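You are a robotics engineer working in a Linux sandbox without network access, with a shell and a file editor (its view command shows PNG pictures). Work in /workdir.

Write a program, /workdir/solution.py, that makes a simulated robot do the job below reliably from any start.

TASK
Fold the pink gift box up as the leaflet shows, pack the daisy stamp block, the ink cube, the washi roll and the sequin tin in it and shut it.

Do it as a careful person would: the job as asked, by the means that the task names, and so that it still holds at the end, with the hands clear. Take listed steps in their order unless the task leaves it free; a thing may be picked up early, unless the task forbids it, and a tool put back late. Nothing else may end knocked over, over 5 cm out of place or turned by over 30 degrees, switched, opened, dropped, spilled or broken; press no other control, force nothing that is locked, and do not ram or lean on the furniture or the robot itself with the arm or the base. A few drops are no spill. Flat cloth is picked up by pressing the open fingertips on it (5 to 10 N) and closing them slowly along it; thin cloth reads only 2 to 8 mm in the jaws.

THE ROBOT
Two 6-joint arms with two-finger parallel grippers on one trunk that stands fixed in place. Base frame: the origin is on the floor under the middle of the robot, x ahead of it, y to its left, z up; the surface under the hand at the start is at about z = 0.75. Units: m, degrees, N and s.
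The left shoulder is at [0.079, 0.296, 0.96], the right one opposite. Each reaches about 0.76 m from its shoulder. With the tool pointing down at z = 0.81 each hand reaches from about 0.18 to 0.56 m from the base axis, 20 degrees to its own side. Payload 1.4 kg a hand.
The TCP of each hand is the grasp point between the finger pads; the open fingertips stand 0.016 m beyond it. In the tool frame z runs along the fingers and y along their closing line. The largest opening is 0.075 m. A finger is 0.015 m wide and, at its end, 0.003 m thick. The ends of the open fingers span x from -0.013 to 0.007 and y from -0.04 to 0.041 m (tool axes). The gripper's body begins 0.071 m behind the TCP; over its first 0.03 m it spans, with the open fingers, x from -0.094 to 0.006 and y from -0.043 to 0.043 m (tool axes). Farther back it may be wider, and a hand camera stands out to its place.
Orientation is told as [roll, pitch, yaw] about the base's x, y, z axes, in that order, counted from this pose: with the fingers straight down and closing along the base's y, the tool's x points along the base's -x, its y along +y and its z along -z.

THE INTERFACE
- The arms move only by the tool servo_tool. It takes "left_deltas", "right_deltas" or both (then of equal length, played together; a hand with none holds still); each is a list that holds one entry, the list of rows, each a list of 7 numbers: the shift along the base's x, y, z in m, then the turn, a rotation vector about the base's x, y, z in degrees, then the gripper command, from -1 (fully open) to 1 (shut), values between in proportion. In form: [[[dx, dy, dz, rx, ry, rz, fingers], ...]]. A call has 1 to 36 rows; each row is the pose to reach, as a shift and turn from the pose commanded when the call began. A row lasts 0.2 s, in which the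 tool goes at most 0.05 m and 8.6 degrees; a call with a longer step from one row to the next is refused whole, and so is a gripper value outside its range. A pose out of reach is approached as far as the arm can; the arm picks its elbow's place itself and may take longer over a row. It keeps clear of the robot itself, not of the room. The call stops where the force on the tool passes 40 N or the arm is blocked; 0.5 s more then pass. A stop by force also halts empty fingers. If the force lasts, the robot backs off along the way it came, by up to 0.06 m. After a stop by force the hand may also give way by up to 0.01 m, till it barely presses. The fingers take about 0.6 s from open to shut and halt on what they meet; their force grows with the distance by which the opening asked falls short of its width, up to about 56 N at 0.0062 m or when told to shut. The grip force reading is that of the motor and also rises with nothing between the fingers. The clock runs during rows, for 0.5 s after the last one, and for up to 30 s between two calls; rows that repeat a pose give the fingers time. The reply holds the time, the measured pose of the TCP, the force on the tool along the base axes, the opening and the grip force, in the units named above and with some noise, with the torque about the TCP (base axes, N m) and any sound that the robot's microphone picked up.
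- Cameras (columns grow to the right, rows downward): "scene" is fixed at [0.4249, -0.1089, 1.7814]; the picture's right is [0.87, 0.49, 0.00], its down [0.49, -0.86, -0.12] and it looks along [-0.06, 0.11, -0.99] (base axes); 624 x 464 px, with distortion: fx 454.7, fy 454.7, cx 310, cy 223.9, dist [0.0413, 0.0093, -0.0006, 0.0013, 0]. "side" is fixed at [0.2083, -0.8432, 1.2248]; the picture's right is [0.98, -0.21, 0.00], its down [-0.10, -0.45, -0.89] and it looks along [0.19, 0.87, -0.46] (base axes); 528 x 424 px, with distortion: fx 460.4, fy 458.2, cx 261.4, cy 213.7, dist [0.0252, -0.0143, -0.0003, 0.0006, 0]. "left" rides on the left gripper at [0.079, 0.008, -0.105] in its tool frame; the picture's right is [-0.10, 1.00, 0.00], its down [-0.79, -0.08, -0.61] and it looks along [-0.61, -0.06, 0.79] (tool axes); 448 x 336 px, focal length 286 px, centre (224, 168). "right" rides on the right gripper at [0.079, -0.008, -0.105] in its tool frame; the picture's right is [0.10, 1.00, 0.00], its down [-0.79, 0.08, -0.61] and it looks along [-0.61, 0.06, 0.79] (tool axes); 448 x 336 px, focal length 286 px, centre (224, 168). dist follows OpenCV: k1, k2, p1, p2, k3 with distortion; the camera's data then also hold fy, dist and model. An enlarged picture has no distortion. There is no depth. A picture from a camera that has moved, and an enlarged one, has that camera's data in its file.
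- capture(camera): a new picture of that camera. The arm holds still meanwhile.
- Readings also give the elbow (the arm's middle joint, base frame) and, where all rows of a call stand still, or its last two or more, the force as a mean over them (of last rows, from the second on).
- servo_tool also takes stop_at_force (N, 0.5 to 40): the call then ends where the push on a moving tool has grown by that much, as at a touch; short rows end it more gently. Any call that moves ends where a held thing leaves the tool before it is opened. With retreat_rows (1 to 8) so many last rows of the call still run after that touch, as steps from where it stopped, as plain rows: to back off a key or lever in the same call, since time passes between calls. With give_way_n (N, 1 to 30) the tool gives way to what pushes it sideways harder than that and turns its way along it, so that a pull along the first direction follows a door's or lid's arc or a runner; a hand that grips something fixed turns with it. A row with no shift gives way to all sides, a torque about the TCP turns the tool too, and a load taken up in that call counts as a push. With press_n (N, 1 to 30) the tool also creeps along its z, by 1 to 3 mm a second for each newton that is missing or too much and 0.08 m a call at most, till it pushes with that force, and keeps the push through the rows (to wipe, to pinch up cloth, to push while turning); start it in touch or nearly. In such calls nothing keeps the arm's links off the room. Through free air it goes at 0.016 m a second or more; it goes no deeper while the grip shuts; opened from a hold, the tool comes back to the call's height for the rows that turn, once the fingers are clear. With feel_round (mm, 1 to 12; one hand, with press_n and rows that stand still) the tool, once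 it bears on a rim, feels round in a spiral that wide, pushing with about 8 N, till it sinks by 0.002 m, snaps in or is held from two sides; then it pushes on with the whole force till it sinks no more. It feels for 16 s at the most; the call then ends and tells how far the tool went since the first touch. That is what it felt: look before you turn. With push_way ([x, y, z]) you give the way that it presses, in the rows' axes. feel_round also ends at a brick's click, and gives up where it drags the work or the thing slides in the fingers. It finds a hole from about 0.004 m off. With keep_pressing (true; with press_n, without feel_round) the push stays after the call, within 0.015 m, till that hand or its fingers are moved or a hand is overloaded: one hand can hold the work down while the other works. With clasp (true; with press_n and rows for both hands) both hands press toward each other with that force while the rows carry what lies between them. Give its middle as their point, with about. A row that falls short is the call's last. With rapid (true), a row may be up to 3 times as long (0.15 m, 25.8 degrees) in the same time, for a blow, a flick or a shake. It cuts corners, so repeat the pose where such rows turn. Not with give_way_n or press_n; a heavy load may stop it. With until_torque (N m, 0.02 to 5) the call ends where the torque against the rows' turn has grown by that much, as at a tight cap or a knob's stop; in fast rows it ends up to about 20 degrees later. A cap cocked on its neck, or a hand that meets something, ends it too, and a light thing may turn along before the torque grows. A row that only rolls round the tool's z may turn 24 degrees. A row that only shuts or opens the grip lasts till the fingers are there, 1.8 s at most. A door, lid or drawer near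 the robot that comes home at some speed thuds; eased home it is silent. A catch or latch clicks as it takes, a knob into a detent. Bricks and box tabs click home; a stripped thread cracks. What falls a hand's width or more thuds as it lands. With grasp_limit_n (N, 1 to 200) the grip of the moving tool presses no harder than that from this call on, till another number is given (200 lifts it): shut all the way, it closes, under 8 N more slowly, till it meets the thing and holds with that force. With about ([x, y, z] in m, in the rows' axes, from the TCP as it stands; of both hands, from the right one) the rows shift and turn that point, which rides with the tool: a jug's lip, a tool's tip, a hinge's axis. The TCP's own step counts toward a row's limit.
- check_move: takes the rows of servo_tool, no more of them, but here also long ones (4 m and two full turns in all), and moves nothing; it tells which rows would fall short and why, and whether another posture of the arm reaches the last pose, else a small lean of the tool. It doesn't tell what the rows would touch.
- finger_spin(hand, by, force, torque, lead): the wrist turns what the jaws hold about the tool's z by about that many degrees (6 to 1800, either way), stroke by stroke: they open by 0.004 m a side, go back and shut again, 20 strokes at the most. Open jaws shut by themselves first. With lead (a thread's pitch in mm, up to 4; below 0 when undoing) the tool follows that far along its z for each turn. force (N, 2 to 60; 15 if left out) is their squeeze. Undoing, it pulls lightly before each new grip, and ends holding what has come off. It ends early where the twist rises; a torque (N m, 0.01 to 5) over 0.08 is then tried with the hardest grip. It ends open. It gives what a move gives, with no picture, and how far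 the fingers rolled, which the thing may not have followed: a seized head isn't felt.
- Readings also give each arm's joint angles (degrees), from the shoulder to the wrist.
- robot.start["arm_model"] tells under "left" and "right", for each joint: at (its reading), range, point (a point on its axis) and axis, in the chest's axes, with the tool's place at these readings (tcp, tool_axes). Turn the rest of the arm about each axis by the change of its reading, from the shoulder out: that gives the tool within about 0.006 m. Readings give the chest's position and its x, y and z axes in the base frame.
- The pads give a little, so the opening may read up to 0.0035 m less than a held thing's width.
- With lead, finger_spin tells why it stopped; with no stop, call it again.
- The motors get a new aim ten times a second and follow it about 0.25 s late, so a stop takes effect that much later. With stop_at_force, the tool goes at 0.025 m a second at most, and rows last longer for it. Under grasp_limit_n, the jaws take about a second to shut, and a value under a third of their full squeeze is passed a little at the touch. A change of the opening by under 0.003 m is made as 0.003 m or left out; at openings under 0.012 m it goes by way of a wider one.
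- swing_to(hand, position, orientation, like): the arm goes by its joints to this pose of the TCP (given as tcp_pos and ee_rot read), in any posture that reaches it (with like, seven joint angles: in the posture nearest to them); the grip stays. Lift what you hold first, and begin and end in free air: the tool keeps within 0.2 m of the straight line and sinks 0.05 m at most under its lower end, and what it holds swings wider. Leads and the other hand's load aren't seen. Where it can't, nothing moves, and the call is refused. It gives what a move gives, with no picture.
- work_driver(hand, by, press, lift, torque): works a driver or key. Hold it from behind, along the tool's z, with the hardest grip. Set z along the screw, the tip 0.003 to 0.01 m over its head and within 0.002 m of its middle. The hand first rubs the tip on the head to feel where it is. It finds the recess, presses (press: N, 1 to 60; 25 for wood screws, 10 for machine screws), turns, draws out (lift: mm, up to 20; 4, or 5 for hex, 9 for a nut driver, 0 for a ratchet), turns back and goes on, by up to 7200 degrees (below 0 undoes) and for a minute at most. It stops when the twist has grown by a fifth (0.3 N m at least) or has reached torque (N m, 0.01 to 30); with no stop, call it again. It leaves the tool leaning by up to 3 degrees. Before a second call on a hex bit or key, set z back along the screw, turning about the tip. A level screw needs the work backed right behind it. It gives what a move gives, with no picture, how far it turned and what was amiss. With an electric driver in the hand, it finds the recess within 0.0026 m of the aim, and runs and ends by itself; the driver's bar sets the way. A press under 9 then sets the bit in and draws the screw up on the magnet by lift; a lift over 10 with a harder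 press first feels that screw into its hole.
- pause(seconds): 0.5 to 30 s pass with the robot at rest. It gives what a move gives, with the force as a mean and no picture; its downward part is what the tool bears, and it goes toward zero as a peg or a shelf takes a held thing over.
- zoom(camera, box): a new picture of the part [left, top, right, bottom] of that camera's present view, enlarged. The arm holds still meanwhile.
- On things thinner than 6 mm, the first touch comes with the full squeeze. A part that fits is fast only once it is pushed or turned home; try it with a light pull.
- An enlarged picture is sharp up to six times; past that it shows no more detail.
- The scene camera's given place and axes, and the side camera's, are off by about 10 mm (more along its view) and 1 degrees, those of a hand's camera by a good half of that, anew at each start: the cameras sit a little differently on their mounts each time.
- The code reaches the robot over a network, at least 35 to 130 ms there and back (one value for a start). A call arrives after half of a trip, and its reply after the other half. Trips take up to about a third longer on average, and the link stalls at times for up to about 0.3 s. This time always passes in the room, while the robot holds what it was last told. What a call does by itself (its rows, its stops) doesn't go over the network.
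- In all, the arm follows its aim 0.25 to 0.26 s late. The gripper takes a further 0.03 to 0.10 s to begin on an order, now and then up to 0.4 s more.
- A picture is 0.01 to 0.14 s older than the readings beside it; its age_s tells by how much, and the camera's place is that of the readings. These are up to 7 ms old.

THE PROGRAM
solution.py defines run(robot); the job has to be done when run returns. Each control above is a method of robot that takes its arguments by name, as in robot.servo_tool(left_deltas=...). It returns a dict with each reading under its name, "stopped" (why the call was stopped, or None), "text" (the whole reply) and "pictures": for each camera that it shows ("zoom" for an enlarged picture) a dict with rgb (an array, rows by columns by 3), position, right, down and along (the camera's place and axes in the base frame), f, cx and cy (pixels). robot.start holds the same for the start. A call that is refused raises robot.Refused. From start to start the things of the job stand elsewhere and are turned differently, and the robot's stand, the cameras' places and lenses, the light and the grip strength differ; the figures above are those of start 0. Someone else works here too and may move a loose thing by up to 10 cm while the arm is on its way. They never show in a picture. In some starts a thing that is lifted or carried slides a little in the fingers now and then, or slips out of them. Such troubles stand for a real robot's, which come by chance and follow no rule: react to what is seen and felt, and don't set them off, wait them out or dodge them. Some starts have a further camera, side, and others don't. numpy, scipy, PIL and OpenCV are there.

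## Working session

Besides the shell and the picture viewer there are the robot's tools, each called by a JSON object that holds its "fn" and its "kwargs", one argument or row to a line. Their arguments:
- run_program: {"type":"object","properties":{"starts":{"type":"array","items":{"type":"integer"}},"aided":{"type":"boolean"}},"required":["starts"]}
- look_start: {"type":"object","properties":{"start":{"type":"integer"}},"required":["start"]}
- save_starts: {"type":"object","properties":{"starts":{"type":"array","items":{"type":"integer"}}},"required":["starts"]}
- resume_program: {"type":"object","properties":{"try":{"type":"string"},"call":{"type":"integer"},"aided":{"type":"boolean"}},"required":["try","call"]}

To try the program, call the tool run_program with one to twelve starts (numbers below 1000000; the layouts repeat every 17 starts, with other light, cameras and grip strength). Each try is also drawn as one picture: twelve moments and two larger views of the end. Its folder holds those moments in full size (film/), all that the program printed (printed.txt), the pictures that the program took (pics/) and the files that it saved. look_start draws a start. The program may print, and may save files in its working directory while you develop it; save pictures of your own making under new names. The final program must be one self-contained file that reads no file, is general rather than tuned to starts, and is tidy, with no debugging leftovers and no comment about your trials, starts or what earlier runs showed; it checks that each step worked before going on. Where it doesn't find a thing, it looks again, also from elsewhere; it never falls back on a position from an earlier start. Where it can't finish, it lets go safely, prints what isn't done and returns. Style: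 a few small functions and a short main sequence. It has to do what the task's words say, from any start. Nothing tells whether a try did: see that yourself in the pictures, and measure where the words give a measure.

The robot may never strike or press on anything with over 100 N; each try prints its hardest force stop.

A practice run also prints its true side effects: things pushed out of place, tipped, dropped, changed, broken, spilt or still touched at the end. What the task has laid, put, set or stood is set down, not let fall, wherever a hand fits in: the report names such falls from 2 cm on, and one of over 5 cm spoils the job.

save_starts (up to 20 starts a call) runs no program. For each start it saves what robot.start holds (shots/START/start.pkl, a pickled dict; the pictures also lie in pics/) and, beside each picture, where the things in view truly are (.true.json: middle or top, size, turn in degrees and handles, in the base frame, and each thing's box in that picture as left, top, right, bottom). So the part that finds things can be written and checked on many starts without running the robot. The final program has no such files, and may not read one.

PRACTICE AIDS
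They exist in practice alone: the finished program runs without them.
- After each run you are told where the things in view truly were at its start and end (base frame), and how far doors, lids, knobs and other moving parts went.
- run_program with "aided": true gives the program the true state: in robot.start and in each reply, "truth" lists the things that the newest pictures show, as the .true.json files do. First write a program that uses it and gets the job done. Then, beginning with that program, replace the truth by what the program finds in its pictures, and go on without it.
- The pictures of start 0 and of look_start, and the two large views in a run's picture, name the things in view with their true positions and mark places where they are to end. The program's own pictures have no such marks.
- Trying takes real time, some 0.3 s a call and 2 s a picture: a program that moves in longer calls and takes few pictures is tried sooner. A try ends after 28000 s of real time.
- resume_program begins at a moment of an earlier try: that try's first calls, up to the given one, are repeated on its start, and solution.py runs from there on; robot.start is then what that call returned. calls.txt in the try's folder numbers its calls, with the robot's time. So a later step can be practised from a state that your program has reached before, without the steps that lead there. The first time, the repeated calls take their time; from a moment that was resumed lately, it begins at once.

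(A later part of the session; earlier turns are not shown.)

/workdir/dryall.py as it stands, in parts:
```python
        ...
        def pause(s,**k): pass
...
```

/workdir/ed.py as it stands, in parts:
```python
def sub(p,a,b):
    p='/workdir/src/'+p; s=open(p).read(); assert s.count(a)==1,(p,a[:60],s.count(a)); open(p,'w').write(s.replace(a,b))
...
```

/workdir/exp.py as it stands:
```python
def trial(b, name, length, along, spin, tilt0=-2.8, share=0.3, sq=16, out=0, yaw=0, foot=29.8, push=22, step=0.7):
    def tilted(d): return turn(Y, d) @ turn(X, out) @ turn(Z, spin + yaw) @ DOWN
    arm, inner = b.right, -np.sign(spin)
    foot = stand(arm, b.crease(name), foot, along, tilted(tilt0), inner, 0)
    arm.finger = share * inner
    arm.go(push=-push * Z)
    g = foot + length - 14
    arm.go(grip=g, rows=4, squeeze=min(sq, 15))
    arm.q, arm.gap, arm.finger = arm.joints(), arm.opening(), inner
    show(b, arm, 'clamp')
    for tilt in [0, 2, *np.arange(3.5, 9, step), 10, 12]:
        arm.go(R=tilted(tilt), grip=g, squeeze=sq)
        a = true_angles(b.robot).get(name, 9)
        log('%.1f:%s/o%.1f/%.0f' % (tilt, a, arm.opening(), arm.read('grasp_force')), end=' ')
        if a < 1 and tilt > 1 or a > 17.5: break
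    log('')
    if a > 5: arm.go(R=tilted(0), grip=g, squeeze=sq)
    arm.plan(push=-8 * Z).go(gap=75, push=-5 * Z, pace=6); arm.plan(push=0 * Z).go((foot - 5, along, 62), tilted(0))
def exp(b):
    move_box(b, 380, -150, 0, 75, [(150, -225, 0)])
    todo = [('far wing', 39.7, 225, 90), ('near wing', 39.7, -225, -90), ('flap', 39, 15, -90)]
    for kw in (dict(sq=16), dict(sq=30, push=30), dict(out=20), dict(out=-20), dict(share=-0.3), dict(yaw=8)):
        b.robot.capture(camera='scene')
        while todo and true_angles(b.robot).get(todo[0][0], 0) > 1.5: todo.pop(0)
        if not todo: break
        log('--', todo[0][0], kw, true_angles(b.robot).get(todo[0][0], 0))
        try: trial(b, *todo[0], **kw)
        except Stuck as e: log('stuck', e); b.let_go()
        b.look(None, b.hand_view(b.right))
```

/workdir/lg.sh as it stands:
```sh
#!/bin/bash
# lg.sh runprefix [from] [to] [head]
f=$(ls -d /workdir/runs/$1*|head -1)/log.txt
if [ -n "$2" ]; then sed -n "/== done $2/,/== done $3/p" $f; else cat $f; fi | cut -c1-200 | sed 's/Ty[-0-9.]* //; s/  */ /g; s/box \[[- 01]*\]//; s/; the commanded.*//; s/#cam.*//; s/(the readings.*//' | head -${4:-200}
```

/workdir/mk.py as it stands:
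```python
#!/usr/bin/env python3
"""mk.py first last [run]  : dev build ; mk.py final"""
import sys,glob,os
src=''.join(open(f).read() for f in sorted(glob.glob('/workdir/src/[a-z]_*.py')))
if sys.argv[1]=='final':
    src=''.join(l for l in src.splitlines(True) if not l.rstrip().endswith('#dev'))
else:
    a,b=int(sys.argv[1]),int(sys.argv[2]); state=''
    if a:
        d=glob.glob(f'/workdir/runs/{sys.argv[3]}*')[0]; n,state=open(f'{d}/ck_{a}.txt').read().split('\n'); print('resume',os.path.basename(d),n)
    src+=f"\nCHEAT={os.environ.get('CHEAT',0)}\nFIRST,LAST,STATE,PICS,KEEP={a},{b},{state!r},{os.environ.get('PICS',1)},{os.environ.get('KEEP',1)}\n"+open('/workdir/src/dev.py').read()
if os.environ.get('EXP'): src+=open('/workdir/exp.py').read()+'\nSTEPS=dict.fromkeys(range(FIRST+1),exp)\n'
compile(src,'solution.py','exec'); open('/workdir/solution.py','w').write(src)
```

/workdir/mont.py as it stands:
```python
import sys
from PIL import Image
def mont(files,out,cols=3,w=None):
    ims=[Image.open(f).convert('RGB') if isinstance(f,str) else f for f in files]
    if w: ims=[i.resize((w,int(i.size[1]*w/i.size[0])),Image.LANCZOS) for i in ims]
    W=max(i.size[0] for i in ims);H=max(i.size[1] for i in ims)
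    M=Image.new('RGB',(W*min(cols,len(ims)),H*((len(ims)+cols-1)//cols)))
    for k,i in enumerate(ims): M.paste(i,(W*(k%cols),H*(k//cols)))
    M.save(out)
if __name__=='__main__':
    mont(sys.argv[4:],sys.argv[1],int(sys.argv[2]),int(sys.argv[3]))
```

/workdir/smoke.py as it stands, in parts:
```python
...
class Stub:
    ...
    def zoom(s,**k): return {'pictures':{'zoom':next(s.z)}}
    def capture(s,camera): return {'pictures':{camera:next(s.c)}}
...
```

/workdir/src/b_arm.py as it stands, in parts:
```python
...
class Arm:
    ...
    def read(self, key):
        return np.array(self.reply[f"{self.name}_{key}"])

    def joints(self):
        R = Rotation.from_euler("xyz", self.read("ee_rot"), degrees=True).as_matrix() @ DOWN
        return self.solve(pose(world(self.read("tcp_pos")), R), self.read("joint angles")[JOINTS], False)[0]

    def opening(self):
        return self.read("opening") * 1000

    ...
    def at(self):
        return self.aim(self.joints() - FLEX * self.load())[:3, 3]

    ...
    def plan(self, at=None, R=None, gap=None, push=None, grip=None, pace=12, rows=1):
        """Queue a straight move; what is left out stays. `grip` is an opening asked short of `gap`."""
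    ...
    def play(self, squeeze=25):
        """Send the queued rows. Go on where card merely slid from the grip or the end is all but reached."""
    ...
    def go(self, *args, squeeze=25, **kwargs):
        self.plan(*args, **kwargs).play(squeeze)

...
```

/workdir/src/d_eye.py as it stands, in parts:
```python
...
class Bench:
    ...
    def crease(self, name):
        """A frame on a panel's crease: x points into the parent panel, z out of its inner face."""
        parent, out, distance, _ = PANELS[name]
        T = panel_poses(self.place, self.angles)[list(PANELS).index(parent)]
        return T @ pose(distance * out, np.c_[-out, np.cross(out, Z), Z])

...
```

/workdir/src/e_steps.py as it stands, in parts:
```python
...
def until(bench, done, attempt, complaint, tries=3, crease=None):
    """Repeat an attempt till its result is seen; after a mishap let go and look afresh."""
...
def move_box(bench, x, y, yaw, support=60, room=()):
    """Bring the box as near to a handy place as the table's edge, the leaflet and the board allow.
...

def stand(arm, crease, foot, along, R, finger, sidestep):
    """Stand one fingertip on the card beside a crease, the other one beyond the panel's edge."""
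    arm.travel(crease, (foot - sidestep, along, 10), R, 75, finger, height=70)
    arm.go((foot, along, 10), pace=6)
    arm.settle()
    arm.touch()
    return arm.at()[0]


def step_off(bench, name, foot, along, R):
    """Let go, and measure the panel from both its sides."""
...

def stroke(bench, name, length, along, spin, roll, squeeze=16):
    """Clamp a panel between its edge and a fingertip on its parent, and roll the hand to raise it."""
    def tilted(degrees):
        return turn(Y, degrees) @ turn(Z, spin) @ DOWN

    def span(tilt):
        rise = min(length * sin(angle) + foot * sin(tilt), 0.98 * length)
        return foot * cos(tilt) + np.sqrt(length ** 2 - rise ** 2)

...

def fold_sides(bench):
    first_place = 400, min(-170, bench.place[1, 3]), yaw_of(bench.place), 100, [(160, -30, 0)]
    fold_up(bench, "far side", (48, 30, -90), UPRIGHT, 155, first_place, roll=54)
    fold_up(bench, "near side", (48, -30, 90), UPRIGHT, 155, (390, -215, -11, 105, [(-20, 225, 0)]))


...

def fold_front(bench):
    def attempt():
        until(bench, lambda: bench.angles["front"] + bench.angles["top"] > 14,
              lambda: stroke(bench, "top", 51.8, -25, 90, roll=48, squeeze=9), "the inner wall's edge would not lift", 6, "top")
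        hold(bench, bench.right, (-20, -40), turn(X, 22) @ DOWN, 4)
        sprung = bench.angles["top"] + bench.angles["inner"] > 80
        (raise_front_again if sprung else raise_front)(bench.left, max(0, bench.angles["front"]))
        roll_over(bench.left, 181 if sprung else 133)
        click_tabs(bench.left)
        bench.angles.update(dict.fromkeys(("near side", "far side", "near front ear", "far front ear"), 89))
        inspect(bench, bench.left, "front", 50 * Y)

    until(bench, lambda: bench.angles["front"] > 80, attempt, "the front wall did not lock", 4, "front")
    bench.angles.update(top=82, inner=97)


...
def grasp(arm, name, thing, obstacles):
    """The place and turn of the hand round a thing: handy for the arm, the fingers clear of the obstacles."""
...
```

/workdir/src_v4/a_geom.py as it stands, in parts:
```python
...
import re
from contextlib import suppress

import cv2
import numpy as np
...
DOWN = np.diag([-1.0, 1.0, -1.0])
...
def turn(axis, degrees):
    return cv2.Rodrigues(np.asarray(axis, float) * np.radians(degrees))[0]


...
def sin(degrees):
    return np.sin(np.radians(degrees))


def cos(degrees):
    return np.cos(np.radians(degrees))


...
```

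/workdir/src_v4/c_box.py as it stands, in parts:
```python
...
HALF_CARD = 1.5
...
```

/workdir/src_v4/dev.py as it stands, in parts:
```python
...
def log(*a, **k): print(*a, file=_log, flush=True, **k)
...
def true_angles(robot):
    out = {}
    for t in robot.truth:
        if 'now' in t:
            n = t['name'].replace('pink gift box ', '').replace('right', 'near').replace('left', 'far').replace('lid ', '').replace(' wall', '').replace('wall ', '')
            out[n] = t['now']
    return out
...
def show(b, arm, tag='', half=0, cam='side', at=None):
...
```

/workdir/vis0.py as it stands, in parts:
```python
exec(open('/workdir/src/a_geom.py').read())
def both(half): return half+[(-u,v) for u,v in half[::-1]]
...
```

```bash
cd /workdir && for d in runs/096_start*; do echo -n "$d: "; grep -E "^roll|look#" $d/log.txt | grep -A1 "^roll" | grep -v "^--" | sed -E 's/^roll.*box \[[^]]*\]/ |/; s/^ *look#.*off \[[^]]*\] [a-z]* -?[0-9]*/>/; s/#cam.*//' | tr -d '\n' | cut -c1-400; echo; done
```

```text
runs/096_start19:  | fs:26>(26.4)  | fs:94>(50.2)  | fbe:-9 ffe:-9 fs:138>(81.2)  | fbe:-6 ns:2>(2.0) base -0(?)  | ns:4>(3.8) base -0(?)  | ns:58>(26.9) base -0(?)  | ns:76>(36.6) base -0(?)  | ns:124>(73.1) base -0(?)  | inner:-0 top:0>(0.4)  | inner:15 top:44>(17.6)  | fw:0>(0.1)  | fw:0>(0.1)  | fw:0>(0.1)  | fw:0>(0.1)  | fw:0>(0.1)  | fw:0>(0.1)  | fw:0>(0.1)  | fw:0>(0.1)  | fw:0>(0.1)  | fw:0>(0.1)  | fw:0>

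runs/096_start20:  | fs:30>(29.5)  | fs:134>(70.0)  | fs:30 ns:26>(25.6) base -0(?)  | fbe:-8 ns:88>(42.5) base -0(?)  | ns:126>(74.3) base 0(?) 

runs/096_start23:  | fs:26>(26.4)  | fs:122>(62.5)  | ns:56>(25.2) base -0(?)  | ns:89>(44.8) base -0(?)  | ns:129>(75.9) base -0(?)  | inner:15 top:51>(21.1)  | fw:68>(33.7)  | fw:119>(69.9)  | nw:69>(31.8) lid -0(0.0)  | nw:122>(63.8) lid -0(0.0)  | flap:32>(32.2)  | flap:123>(64.9) 

runs/096_start24:  | fs:27>(26.7)  | fs:82>(40.7)  | fbe:-8 ffe:-8 fs:139>(82.6)  | fbe:-9 ns:25>(25.2) base 0(?)  | ns:98>(49.4) base 0(?)  | ns:128>(75.3) base 0(?)  | inner:-1 top:14>(13.5)  | inner:14 top:54>(23.3)  | fw:0>(0.1)  | fw:6>(6.5)  | fw:72>(35.9)  | fw:127>(65.7)  | nw:67>(32.6) lid 0(0.0)  | nw:129>(66.8) lid 0(0.0)  | flap:70>(34.2)  | flap:135>(69.8) 

runs/096_start26:  | fs:29>(29.0)  | fs:123>(63.9)  | ns:58>(25.4) base -0(?)  | ns:93>(47.8) base -0(?)  | ns:128>(74.0) base -0(?)  | inner:15 top:53>(22.0)  | fw:68>(31.8)  | fw:127>(65.9)  | nw:64>(32.6) lid -1(0.0)  | nw:130>(67.0) lid -1(0.0)  | flap:64>(30.3)  | flap:115>(60.1) 

runs/096_start27:  | fs:28>(28.0)  | fs:119>(62.8)  | ns:60>(28.2) base 0(?)  | ns:100>(51.2) base 0(?)  | ns:126>(74.4) base 0(?)  | inner:14 top:46>(19.8)  | fw:60>(28.5)  | fw:74>(37.2)  | fw:117>(68.7) 

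runs/096_start28:  | fs:27>(26.7)  | fs:77>(38.9)  | fs:135>(79.6)  | fbe:-7 ns:54>(24.3) base 0(?)  | ns:71>(34.0) base 0(?)  | ns:107>(54.8) base 0(?)  | ns:126>(74.1) base 0(?)  | inner:0 top:14>(13.8)  | ffe:86 inner:15 top:50>(22.3)  | fw:63>(31.8)  | fw:116>(60.2)  | nw:69>(32.4) lid 0(0.0)  | nw:117>(61.4) lid 0(0.0)  | flap:69>(32.7)  | flap:123>(64.5) 

runs/096_start29:  | fs:23>(23.1)  | fs:77>(38.4)  | fbe:-6 ffe:-6 fs:137>(80.0)  | fbe:-8 ns:56>(25.0) base -0(?)  | ns:75>(35.2) base -0(?)  | ns:123>(72.5) base -0(?)  | inner:-1 top:16>(15.9)  | fw:61>(28.9)  | fw:69>(35.1)  | fw:125>(74.3)  | nw:21>(21.4) lid -1(0.0)  | nw:101>(52.4) lid -1(0.0)  | flap:30>(30.3)  | flap:128>(66.2) 

runs/096_start30:  | fs:31>(30.9)  | fs:128>(68.1)  | fbe:-8 ns:57>(25.8) base 0(?)  | ns:106>(54.2) base 0(?)  | ns:129>(76.1) base 0(?)  | inner:14 top:46>(19.4)  | fw:8>(7.5)  | fw:79>(37.0)  | fw:113>(69.6)  | nw:75>(35.5) lid 0(0.0)  | nw:131>(77.0) lid 0(0.0)  | flap:69>(34.1)  | flap:129>(67.5) 

runs/096_start31:  | fs:28>(28.2)  | fs:133>(69.1)  | fbe:-7 ns:55>(25.2) base 0(?)  | ns:84>(42.2) base 0(?)  | ns:126>(74.1) base 0(?)  | inner:-1 top:18>(18.0)  | fw:18>(18.0)  | fw:50>(38.1)  | fw:131>(77.7)  | nw:70>(32.8) lid 0(0.0)  | nw:129>(68.4) lid 0(0.0)  | flap:66>(32.9)  | flap:128>(67.2) 

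runs/096_start32:  | fs:18>(18.1)  | fs:70>(34.9)  | fbe:-2 ffe:-2 fs:136>(80.3)  | fbe:-8 ns:52>(23.5) base -0(?)  | ns:87>(44.0) base 0(?)  | ns:125>(72.7) base -0(?)  | inner:15 top:44>(18.2)  | fw:0>(0.1)  | fw:0>(0.1)  | fw:0>(0.1)  | fw:0>(0.1)  | fw:0>(0.1)  | fw:0>(0.1)  | fw:0>(0.1)  | fw:2>(1.9)  | fw:66>(31.5)  | fw:76>(37.9)  | fw:129>(76.6) 

runs/096_start33:  | fs:27>(27.0)  | fs:119>(61.7)  | ns:59>(27.7) base 0(?)  | ns:90>(45.9) base 0(?)  | ns:128>(75.7) base 0(?)  | inner:15 top:51>(20.6)  | fw:62>(29.3)  | fw:104>(54.5)  | nw:72>(33.9) lid 0(0.0)  | nw:134>(69.1) lid 0(0.0)  | flap:70>(32.9)  | flap:121>(63.5) 
```

```bash
cd /workdir && python3 - <<'E'
s=open('exp.py').read()
s=s.replace("push=22, step=0.7):","push=22, step=0.7, hold=0):")
s=s.replace("        if a < 1 and tilt > 1 or a > 17.5: break\n","        if a < 1 and tilt > 1 or a > 17.5: break\n        if hold and a > hold: b.robot.pause(seconds=20); b.robot.capture(camera='scene'); log('held', true_angles(b.robot).get(name)); break\n")
s=s.replace("if a > 5: arm.go(R=tilted(0), grip=g, squeeze=sq)","if a > 5: arm.go(R=tilted(0), grip=g, squeeze=sq, rows=5); log('lowered', true_angles(b.robot).get(name))")
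s=s.replace("(dict(sq=16), dict(sq=30, push=30), dict(out=20), dict(out=-20), dict(share=-0.3), dict(yaw=8))","(dict(yaw=-3), dict(yaw=3), dict(out=5), dict(out=-5), dict(hold=11), dict(), dict())")
open('exp.py','w').write(s)
E
EXP=1 ./mk.py 4 4 096_start19
```

```text
resume 096_start19 405
```

{"fn": "resume_program", "kwargs": {
  "try": "096_start19",
  "call": 405,
  "aided": true
}}

```text
start 19: the program ran to its end; ended at 1144 s after 175 calls; force stops 0; side effects: none; picture: runs/102_start19/film.png
truly, at the start (base frame, m): pink gift box middle [0.389, -0.09, 0.751], turned 149.0 degrees; daisy stamp block middle [0.49, 0.223, 0.768], turned -167.0 degrees; pink gift box inside top [0.388, -0.092, 0.753], turned 149.0 degrees; ink cube middle [0.411, 0.211, 0.768], turned -177.0 degrees; washi roll middle [0.476, 0.312, 0.768], turned 9.0 degrees; sequin tin middle [0.397, 0.3, 0.767], turned -161.0 degrees; pink gift box right side middle [0.286, -0.027, 0.751], turned to 0.0 degrees (shut 90.0, open 0.0); order board middle [0.443, 0.262, 0.754], turned -171.0 degrees; pink gift box right back ear middle [0.229, -0.122, 0.751], turned to 0.0 degrees (shut 90.0, open 0.0); pink gift box right front ear middle [0.345, 0.069, 0.751], turned to -0.0 degrees (shut 90.0, open 0.0); pink gift box back wall middle [0.331, -0.185, 0.751], turned to -0.0 degrees (shut 90.0, open 0.0); pink gift box front wall middle [0.447, 0.004, 0.751], turned to -0.0 degrees (shut 90.0, open 0.0); pink gift box wall top middle [0.461, 0.028, 0.751], turned to -0.0 degrees (shut 90.0, open 0.0); pink gift box inner wall middle [0.475, 0.051, 0.751], turned to -0.0 degrees (shut 90.0, open 0.0); pink gift box right lid wing middle [0.18, -0.22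, 0.751], turned to 0.0 degrees (shut 90.0, open 0.0); pink gift box lid middle [0.276, -0.275, 0.751], turned to -0.0 degrees (shut 90.0, open 0.0)
truly, at the end (base frame, m): pink gift box middle [0.384, -0.15, 0.751], turned -179.0 degrees; daisy stamp block middle [0.49, 0.223, 0.768], turned -167.0 degrees; pink gift box inside top [0.385, -0.152, 0.753], turned -179.0 degrees; ink cube middle [0.411, 0.211, 0.768], turned -177.0 degrees; washi roll middle [0.476, 0.312, 0.768], turned 9.0 degrees; sequin tin middle [0.397, 0.3, 0.767], turned -161.0 degrees; pink gift box lid flap middle [0.389, -0.467, 0.752], turned to 0.1 degrees (shut 90.0, open 0.0); pink gift box lid middle [0.387, -0.366, 0.751], turned to -0.0 degrees (shut 90.0, open 0.0); pink gift box right lid wing middle [0.277, -0.371, 0.753], turned to 4.8 degrees (shut 90.0, open 0.0); pink gift box left lid wing middle [0.498, -0.368, 0.753], turned to 4.0 degrees (shut 90.0, open 0.0); pink gift box back wall middle [0.386, -0.261, 0.751], turned to -0.0 degrees (shut 90.0, open 0.0); pink gift box right back ear middle [0.316, -0.235, 0.776], turned to 88.3 degrees (shut 90.0, open 0.0); pink gift box left back ear middle [0.456, -0.234, 0.776], turned to 86.4 degrees (shut 90.0, open 0.0); pink gift box right side middle [0.287, -0.151, 0.776], turned to 88.7 degrees (shut 90.0, open 0.0); pink gift box left side middle [0.481, -0.149, 0.776], turned to 89.0 degrees (shut 90.0, open 0.0); pink gift box inner wall middle [0.383, -0.07, 0.777], turned to 98.7 degrees (shut 90.0, open 0.0)
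truly, parts that move: pink gift box right side turns from 90 (shut) to 0 (open) degrees: 0 at the start, 0 to 88.8 on the way, 88.7 at the end; pink gift box right back ear turns from 90 (shut) to 0 (open) degrees: 0 at the start, 0 to 88.4 on the way, 88.3 at the end; pink gift box right front ear turns from 90 (shut) to 0 (open) degrees: -0 at the start, -0 to -0 on the way, -0 at the end; pink gift box back wall turns from 90 (shut) to 0 (open) degrees: -0 at the start, -0.2 to 0.1 on the way, -0 at the end; pink gift box front wall turns from 90 (shut) to 0 (open) degrees: -0 at the start, -0 to 89.5 on the way, 89.5 at the end; pink gift box wall top turns from 90 (shut) to 0 (open) degrees: -0 at the start, -0 to 80.3 on the way, 80.3 at the end; pink gift box inner wall turns from 90 (shut) to 0 (open) degrees: -0 at the start, -0 to 98.7 on the way, 98.7 at the end; pink gift box right lid wing turns from 90 (shut) to 0 (open) degrees: 0 at the start, 0 to 18.4 on the way, 4.8 at the end
```

```bash
cd /workdir && cut -c1-330 runs/102*/log.txt | grep -v -E "TEXT|look#"
```

```text
goal 387 -150 0
-- far wing {'yaw': -3} 0
clamp r [ 28 224   0] e [ 1 -3  5] F [ 0  0 26] Ty-0.6 o67/12 box [ 0 -1  1  0  0] fbe:86 ffe:90 fs:89 nbe:88 ns:89
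0.0:4.4/o66.2/11 2.0:7.1/o66.1/10 3.5:0.6/o55.0/0 
-- far wing {'yaw': 3} 0.6
clamp r [ 26 224   0] e [ 2 -2  4] F [ 0  2 26] Ty-0.6 o66/13 box [ 3 -1  1 -1  0] inner:99
0.0:4.3/o65.6/12 2.0:8.1/o65.4/12 3.5:11.0/o65.3/12 4.2:11.7/o65.3/11 4.9:12.9/o65.3/10 5.6:13.7/o65.1/10 6.3:13.7/o65.0/10 7.0:0.1/o55.4/0 
-- far wing {'out': 5} 0.1
clamp r [ 26 227   0] e [ 1 -1  4] F [ 1  0 25] Ty-0.5 o66/14 box [ 2 -1  1  0  0] 
0.0:4.1/o66.2/12 2.0:6.7/o66.1/12 3.5:8.9/o65.9/11 4.2:0.5/o54.7/0 
-- far wing {'out': -5} 0.5
clamp r [ 26 224   0] e [ 2 -3  5] F [-1  0 25] Ty-0.6 o66/13 box [ 3 -1  1  0  0] 
0.0:3.9/o65.8/11 2.0:7.5/o65.6/10 3.5:10.1/o65.4/10 4.2:11.7/o65.3/16 4.9:12.5/o65.3/15 5.6:13.4/o65.1/16 6.3:14.8/o65.0/14 7.0:16.0/o65.0/14 7.7:17.3/o64.8/13 8.4:17.9/o64.6/13 
lowered 4.6
-- near wing {'hold': 11} 0.1
clamp r [  25 -223    3] e [5 2 3] F [-1 -1 26] Ty-0.3 o67/12 box [-3 -1  1  0  0] fw:4
0.0:2.8/o66.6/12 2.0:6.2/o66.4/11 3.5:9.0/o66.2/11 4.2:9.7/o66.1/10 4.9:11.5/o65.9/16 held 11.7

lowered 2.9
-- near wing {} 1.3
clamp r [  27 -224    3] e [5 1 3] F [-1 -2 27] Ty-0.4 o68/13 box [-2 -1  1  0  0] nw:1
0.0:4.0/o67.8/12 2.0:7.2/o67.8/11 3.5:9.9/o67.5/11 4.2:11.2/o67.5/10 4.9:12.4/o67.4/9 5.6:13.9/o67.4/16 6.3:14.7/o67.2/16 7.0:16.3/o67.0/15 7.7:17.4/o67.0/14 8.4:18.4/o66.9/14 
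lowered 4.9
-- flap {} 0.1
clamp r [27 16  1] e [2 2 3] F [ 0  0 26] Ty-0.7 o65/14 box [-1 -2  1  0  0] nw:5
0.0:3.7/o64.6/14 2.0:7.1/o64.5/13 3.5:9.3/o64.3/12 4.2:10.8/o64.3/12 4.9:11.7/o64.2/11 5.6:12.2/o64.2/12 6.3:13.5/o64.0/10 7.0:14.0/o63.8/10 7.7:0.1/o52.5/0 
== done 4 exp call 580 sim 1144 real 225
```

```bash
cd /workdir && cat > solution.py <<'E'
import numpy as np, cv2
from scipy.spatial.transform import Rotation as Ro
def run(robot):
    c = robot.start['pictures']['side']; P = np.array(c['position']); A = np.c_[c['right'], c['down'], c['along']]
    D = np.diag([-1., 1, -1]); at = P + 0.25 * A[:, 2] + [0.03, 0, 0]
    for k, o in enumerate(([-40, 0, -19], [0, 27, -109])):
        try: r = robot.swing_to(hand='right', position=at.tolist(), orientation=o)
        except robot.Refused as e: print(e); continue
        R = Ro.from_euler('xyz', r['right_ee_rot'], degrees=True).as_matrix() @ D
        cv2.imwrite('full%d.png' % k, robot.capture(camera='side')['pictures']['side']['rgb'][..., ::-1])
        for s in (1, -1):
            d = (np.array(r['right_tcp_pos']) + R @ [0, s * 0.0375, 0.005] - P) @ A
            x, y = d[:2] / d[2] * c['f'] + [c['cx'], c['cy']]
            z = robot.zoom(camera='side', box=[int(x - 55), int(y - 44), int(x + 55), int(y + 44)])
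            cv2.imwrite('tip%d_%d.png' % (k, s + 1), z['pictures']['zoom']['rgb'][..., ::-1])
E
```

```text
(no output)
```

{"fn": "run_program", "kwargs": {
  "starts": [0],
  "aided": true
}}

```text
start 0: the program ran to its end; ended at 2 s after 5 calls; force stops 0; side effects: none; picture: runs/103_start0/film.png
truly, at the start (base frame, m): pink gift box middle [0.388, -0.09, 0.751], turned 160.0 degrees; daisy stamp block middle [0.505, 0.271, 0.768], turned -105.0 degrees; pink gift box inside top [0.387, -0.091, 0.753], turned 160.0 degrees; ink cube middle [0.478, 0.195, 0.768], turned -115.0 degrees; washi roll middle [0.42, 0.301, 0.768], turned 70.0 degrees; sequin tin middle [0.393, 0.225, 0.767], turned -99.0 degrees; pink gift box right side middle [0.275, -0.048, 0.751], turned to 0.0 degrees (shut 90.0, open 0.0); pink gift box right front ear middle [0.314, 0.058, 0.751], turned to -0.0 degrees (shut 90.0, open 0.0); pink gift box right back ear middle [0.236, -0.151, 0.751], turned to 0.0 degrees (shut 90.0, open 0.0); order board middle [0.449, 0.248, 0.754], turned -109.0 degrees; pink gift box front wall middle [0.426, 0.014, 0.751], turned to -0.0 degrees (shut 90.0, open 0.0); pink gift box back wall middle [0.349, -0.194, 0.751], turned to -0.0 degrees (shut 90.0, open 0.0); pink gift box wall top middle [0.436, 0.04, 0.751], turned to -0.0 degrees (shut 90.0, open 0.0); pink gift box inner wall middle [0.445, 0.065, 0.751], turned to 0.0 degrees (shut 90.0, open 0.0); pink gift box right lid wing middle [0.207, -0.257, 0.751], turned to 0.0 degrees (shut 90.0, open 0.0); pink gift box left side middle [0.501, -0.132, 0.751], turned to 0.0 degrees (shut 90.0, open 0.0)
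truly, at the end (base frame, m): pink gift box middle [0.388, -0.09, 0.751], turned 160.0 degrees; daisy stamp block middle [0.505, 0.271, 0.768], turned -105.0 degrees; pink gift box inside top [0.387, -0.091, 0.753], turned 160.0 degrees; ink cube middle [0.478, 0.195, 0.768], turned -115.0 degrees; washi roll middle [0.42, 0.301, 0.768], turned 70.0 degrees; sequin tin middle [0.393, 0.225, 0.767], turned -99.0 degrees; order board middle [0.449, 0.248, 0.754], turned -109.0 degrees; pink gift box right front ear middle [0.314, 0.058, 0.751], turned to -0.0 degrees (shut 90.0, open 0.0); pink gift box inner wall middle [0.445, 0.065, 0.751], turned to 0.0 degrees (shut 90.0, open 0.0); pink gift box wall top middle [0.436, 0.04, 0.751], turned to -0.0 degrees (shut 90.0, open 0.0); pink gift box front wall middle [0.426, 0.014, 0.751], turned to -0.0 degrees (shut 90.0, open 0.0); pink gift box right side middle [0.275, -0.048, 0.751], turned to 0.0 degrees (shut 90.0, open 0.0); pink gift box left front ear middle [0.54, -0.027, 0.751], turned to -0.0 degrees (shut 90.0, open 0.0); pink gift box lid flap middle [0.277, -0.387, 0.751], turned to 0.0 degrees (shut 90.0, open 0.0); pink gift box right back ear middle [0.236, -0.151, 0.751], turned to 0.0 degrees (shut 90.0, open 0.0)
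truly, parts that move: pink gift box right side turns from 90 (shut) to 0 (open) degrees: 0 at the start, 0 to 0 on the way, 0 at the end; pink gift box right front ear turns from 90 (shut) to 0 (open) degrees: -0 at the start, -0 to -0 on the way, -0 at the end; pink gift box right back ear turns from 90 (shut) to 0 (open) degrees: 0 at the start, 0 to 0 on the way, 0 at the end; pink gift box front wall turns from 90 (shut) to 0 (open) degrees: -0 at the start, -0 to -0 on the way, -0 at the end; pink gift box back wall turns from 90 (shut) to 0 (open) degrees: -0 at the start, -0 to -0 on the way, -0 at the end; pink gift box wall top turns from 90 (shut) to 0 (open) degrees: -0 at the start, -0 to -0 on the way, -0 at the end; pink gift box inner wall turns from 90 (shut) to 0 (open) degrees: 0 at the start, 0 to 0 on the way, 0 at the end; pink gift box right lid wing turns from 90 (shut) to 0 (open) degrees: 0 at the start, 0 to 0 on the way, 0 at the end
it found no way there; nothing moved
```

```bash
cd /workdir && cat runs/103*/printed.txt; python3 mont.py /tmp/m.png 2 528 runs/103*/tip*.png
```

```text
it found no way there; nothing moved
```

View /tmp/m.png

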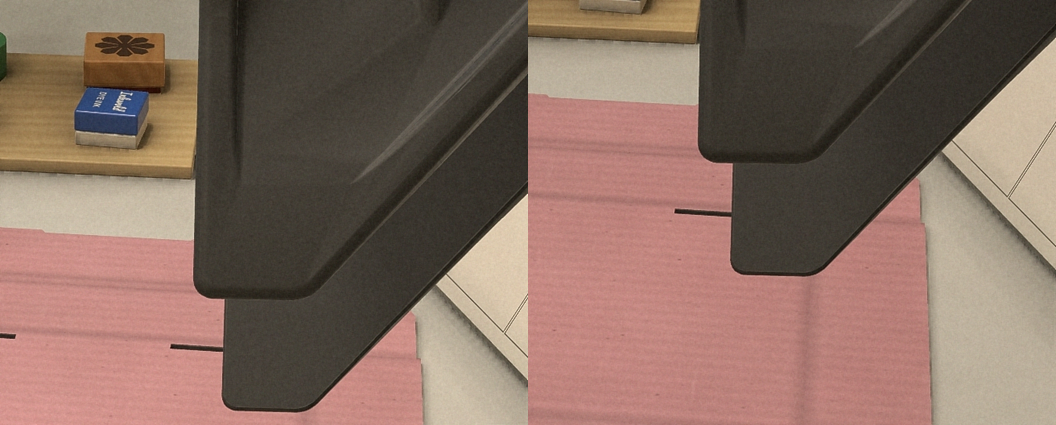

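```bash
cd /workdir && cp -r src src_v5 && python3 - <<'E'
exec(open('/workdir/ed.py').read())
f='src/e_steps.py'
span(f,'def stroke(bench','def fold_sides(bench)','''def prise(bench, name, length, along, spin, heel):
    """Clamp a flat panel between its edge and a fingertip on its parent, and lift it a little."""
    arm, inner = bench.right, -np.sign(spin)
    foot = stand(arm, bench.crease(name), min(70 - length, 29), along, tilted(-2.8, spin, heel), inner, 0)
    arm.finger = 0.3 * inner
    arm.go(push=-22 * Z)
    arm.go(grip=foot + length - 16, rows=4, squeeze=15)
    arm.q, arm.gap, arm.finger = arm.joints(), arm.opening(), inner
    show(bench, arm, 'clamp %d' % heel)  #dev
    arm.go(R=tilted(4, spin, heel), grip=arm.gap - 8, rows=6, squeeze=17)
    return foot


def coax(bench, name, length, along, spin, heel):
    """Hold a flat panel up till it stays just off the table, so that more of its edge can be gripped."""
    arm, foot = bench.right, prise(bench, name, length, along, spin, heel)
    arm.go(R=tilted(length / 6 - 2.8, spin, heel), grip=arm.gap - 8, squeeze=17)
    bench.robot.pause(seconds=20)
    show(bench, arm, 'coaxed')  #dev
    arm.go(R=tilted(0, spin, heel), grip=arm.gap - 8, rows=6, squeeze=17)
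    step_off(bench, name, foot, along, tilted(0, spin))


def stroke(bench, name, length, along, spin, heel, roll, squeeze=16):
    """Roll the hand round a fingertip on a panel's parent, while the other finger takes the panel's edge along."""
    def span(tilt):
        rise = min(length * sin(angle) + foot * sin(tilt), 0.98 * length)
        return foot * cos(tilt) + np.sqrt(length ** 2 - rise ** 2)

    arm, angle = bench.right, max(0, bench.angles[name])
    if angle < 10:
        foot = prise(bench, name, length, along, spin, heel)
    else:
        foot, heel = min(70 - length * cos(angle) - HALF_CARD * sin(angle), 0.75 * length), 0
        foot = stand(arm, bench.crease(name), foot, along, tilted(2, spin), -np.sign(spin), 20)
        arm.plan(push=-22 * Z).go(gap=span(0))
    show(bench, arm, 'begun')  #dev
    for tilt in 4 + (roll - 4) * np.linspace(0.1, 1, 14) ** 1.5:
        arm.plan(R=tilted(tilt, spin, heel), gap=span(tilt), grip=span(tilt) - 8)
    arm.play(squeeze)
    show(bench, arm, 'roll')  #dev
    if angle > 35:
        bench.robot.pause(seconds=8)
    step_off(bench, name, foot, along, tilted(0, spin))


def lay_over(bench, name, length, along, spin, over):
    """Stand one finger clear of a raised panel, lay the panel over with the other and let the crease set."""
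    def across(degrees):
        x = foot * (1 + 0.63 * cos(degrees)) + np.interp(degrees, (125, 150), (1.5, 4))
        z = foot * 0.63 * sin(degrees) - HALF_CARD * (1 + cos(degrees))
        return dict(R=tilted(np.degrees(np.arctan2(z, x)), spin), gap=min(75, np.hypot(x, z)))

    arm, angle, upright = bench.right, bench.angles[name], tilted(6, spin)
    foot = stand(arm, bench.crease(name), min(57, 70 - length * cos(angle)), along, upright, -np.sign(spin), 15)
    arm.plan(push=-27 * Z)
    for degrees in np.linspace(angle - 5, over, 14):
        arm.plan(**across(degrees))
    arm.play(squeeze=20)
    show(bench, arm, 'over %d' % over)  #dev
    bench.robot.pause(seconds=15)
    step_off(bench, name, foot - 5, along, upright)


def fold_up(bench, name, grasp, least, over, place, roll=40):
    """Work a panel up till it stays at the least angle; card springs back, so it is bent further than that."""
    overs, tries = count(over, 6), enumerate(cycle(HEELS))

    def attempt():
        again, heel = next(tries)
        move_box(bench, *place)
        if again and bench.angles[name] < 4:
            coax(bench, name, *grasp, heel)
        if bench.angles[name] > grasp[0] + 8:
            lay_over(bench, name, *grasp, min(next(overs), 170))
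        else:
            stroke(bench, name, *grasp, heel, roll)

    until(bench, lambda: bench.angles[name] > least, attempt, f"the {name} would not stand up", 14, name)


''')
sub(f,'''def stand(arm, crease''','''HEELS = 4, 0, 7, 2, -2  # how far the fingertips are set on their heels, try by try


def tilted(degrees, spin, heel=0):
    """The hand closes across a crease and is rolled about it."""
    return turn(Y, degrees) @ turn(Z, spin) @ turn(Y, heel) @ DOWN


def stand(arm, crease''')
sub(f,'''def fold_front(bench):
    def attempt():
        until(bench, lambda: bench.angles["front"] + bench.angles["top"] > 14,
              lambda: stroke(bench, "top", 51.8, -25, 90, roll=48, squeeze=9), "the inner wall's edge would not lift", 6, "top")
''','''def lift_inner_wall(bench):
    def attempt():
        stroke(bench, "top", 51.8, -25, 90, next(heels), roll=48, squeeze=9)

    heels, angles = cycle(HEELS), bench.angles
    until(bench, lambda: angles["front"] + angles["top"] > 14, attempt, "the inner wall would not lift", 10, "top")


def fold_front(bench):
    def attempt():
        lift_inner_wall(bench)
''')
sub('src/a_geom.py','from contextlib import suppress\n','from contextlib import suppress\nfrom itertools import count, cycle\n')
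E
grep -n "self.angles\b" src/d_eye.py; ./lg.sh 096_start20 | grep -v TEXT | sed -n '/done 1/,$p' | cut -c1-190 | head -50
```

```text
127:        self.place, self.angles = np.eye(4), dict.fromkeys(PANELS, 0.0)
153:        T = panel_poses(self.place, self.angles)[list(PANELS).index(parent)]
157:        return on_rim(panel_poses(self.place, self.angles))[RIM_PANEL == list(PANELS).index(name)].mean(0)
166:            for T, panel in zip(panel_poses(pose(R=turn(Z, yaw)), self.angles), PANELS.values()):
179:        return [{name: angle, **({parent: self.angles[parent]} if "ear" in name else {})} for angle in range(0, 106, 10)]
183:        angles = {**self.angles, **guess}
202:        views = [self.scene_view(on_rim(panel_poses(self.place, self.angles))), *hand_views]
203:        keep('look', views=[(cv2.imencode('.jpg', v.rgb, [1, 97])[1].ravel(), v.focal, v.centre, v.camera) for v in views], place=self.place, angles=dict(self.angles), name=name, truth=self.robot.truth, to_mine=getattr(self, 'to_mine', None), joints=[a.chain(a.q)[1] for a in (self.left, self.right)])  #dev
214:        self.angles.update(angles)
== done 1 fold_sides call 213 sim 414 real 469
goal 414 -230 -11
 look#13 [ 413. -232.] -10.9 sc 241 off [0 0 1 0 0] 
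hold l [ 10 116 5] e [-1 -2 -4] F [ 5 -1 32] o60/0  ffe:-8 nfe:-8 ns:86
 look#14 [ 415. -233.] -11.4 sc 161 off [-1 -1 1 0 0] 
ear [ 14. 18. -74.] r [-129 -131 15] e [ 1 1 -1] F [ 0 0 -2] o12/0  nbe:-8
swept r [-74 -57 15] e [-3 -1 -1] F [ 0 -2 0] o30/1  nbe:148 ns:90
 look#15 [ 414. -233.] -11.2 sc 273 off [-1 1 1 0 0] nbe 88(88.9) ns 84(85.1) 
goal 414 -230 -11
ear [ 16. 16. -89.] r [ 126 -133 15] e [ 0 -1 -1] F [-2 1 0] o13/0  
swept r [ 74 -55 16] e [3 0 0] F [ 2 -2 -2] o27/1  fbe:147 fs:84 nbe:89
 look#16 [ 413. -232.] -10.9 sc 271 off [0 0 1 0 0] fbe 88(87.4) fs 73(?) 
 look#17 [ 409. -231.] -10.7 sc 443 off [0 0 1 0 0] fs 74(73.1) 
goal 414 -230 -11
hold r [ 13 -118 1] e [-2 0 -3] F [ 0 -2 28] o60/0  fbe:87 fs:73 ns:85
 look#18 [ 408. -231.] -10.7 sc 242 off [1 0 1 0 0] 
ear [-14. 18. 74.] l [-129 131 15] e [ 1 -1 -1] F [ 1 0 -1] o12/0  
swept l [-74 58 15] e [-3 2 -1] F [-3 4 0] o33/0  nfe:145 ns:89
 look#19 [ 408. -230.] -10.7 sc 344 off [ 1 -1 1 0 0] nfe 85(88.2) ns 86(86.2) 
WRONG near front ear
goal 414 -230 -11
ear [-35. -6. 77.] l [143 132 15] e [ 0 0 -1] F [-4 2 0] o12/0  
swept l [78 51 28] e [ 7 -5 12] F [-2 3 2] o39/0  ffe:19
 look#20 [ 409. -231.] -10.6 sc 293 off [0 0 1 0 0] ffe 19(18.7) fs 74(73.2) 
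 look#21 [ 404. -230.] -10.5 sc 491 off [0 0 1 0 0] fs 74(73.2) 
goal 414 -230 -11
hold r [ 13 -118 1] e [-2 0 -4] F [ 2 -1 27] o60/0  nfe:88 ns:86
 look#22 [ 404. -230.] -10.5 sc 292 off [0 0 1 0 0] 
IK short left 2 [ 33.6 74.9 41. 35.7 78. 106.6]
ear [-33. -2. 79.] l [144 132 23] e [4 0 7] F [-2 1 0] o13/0  
swept l [78 51 27] e [ 7 -5 11] F [-2 2 2] o38/0  ffe:28 fs:74
 look#23 [ 403. -230.] -10.2 sc 308 off [0 0 1 0 0] ffe 28(27.8) fs 74(73.2) 
 look#24 [ 400. -229.] -10.3 sc 491 off [0 0 1 0 0] fs 74(73.2) 
goal 414 -230 -11
 look#25 [ 407. -229.] -10.8 sc 322 off [0 0 1 0 0] 
hold r [ 12 -118 0] e [-3 0 -4] F [ 0 1 27] o60/0  fs:73
 look#26 [ 408. -229.] -10.7 sc 220 off [0 0 1 0 0] 
ear [-35. -6. 77.] l [139 132 8] e [-4 1 -8] F [ 3 -2 0] o11/0  
swept l [77 52 26] e [ 6 -4 10] F [-2 3 2] o38/0  fs:75
 look#27 [ 407. -229.] -10.7 sc 289 off [-1 0 1 0 0] ffe 28(27.9) fs 74(73.2) 
 look#28 [ 407. -228.] -10.7 sc 492 off [0 0 1 0 0] fs 74(73.2) 
goal 414 -230 -11
hold r [ 13 -117 1] e [-2 0 -4] F [ 1 -1 28] o60/0  fs:73
 look#29 [ 407. -228.] -10.7 sc 221 off [-1 0 0 0 0] 
ear [-35. -6. 77.] l [142 131 15] e [-1 0 -1] F [-5 2 0] o12/0  
swept l [77 51 26] e [ 6 -4 10] F [-2 3 0] o40/1  
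 look#30 [ 407. -229.] -10.6 sc 294 off [0 0 1 0 0] ffe 28(27.9) fs 74(73.2) 
 look#31 [ 403. -228.] -10.5 sc 491 off [1 0 1 0 0] fs 74(73.2) 
FAILED fold_ears Stuck('the far front ear would not stay in') Traceback (most recent call last):
  File "<stdin>", line 3, in <module>
  File "<string>", line 4, in span
FileNotFoundError: [Errno 2] No such file or directory: '/workdir/src/src/e_steps.py'
```

```bash
cd /workdir && cat ed.py; ls -t /tmp/bash_jobs.$UID/ | head -3; ls /tmp/bash_jobs.$UID/$(ls -t /tmp/bash_jobs.$UID/ | sed -n 2p)
```

```text
def sub(p,a,b):
    p='/workdir/src/'+p; s=open(p).read(); assert s.count(a)==1,(p,a[:60],s.count(a)); open(p,'w').write(s.replace(a,b))
def span(p,a,z,b):
    p='/workdir/src/'+p; s=open(p).read(); i=s.index(a); j=s.index(z,i+1); open(p,'w').write(s[:i]+b+s[j:])
75b352f48363
75b352f48363
```

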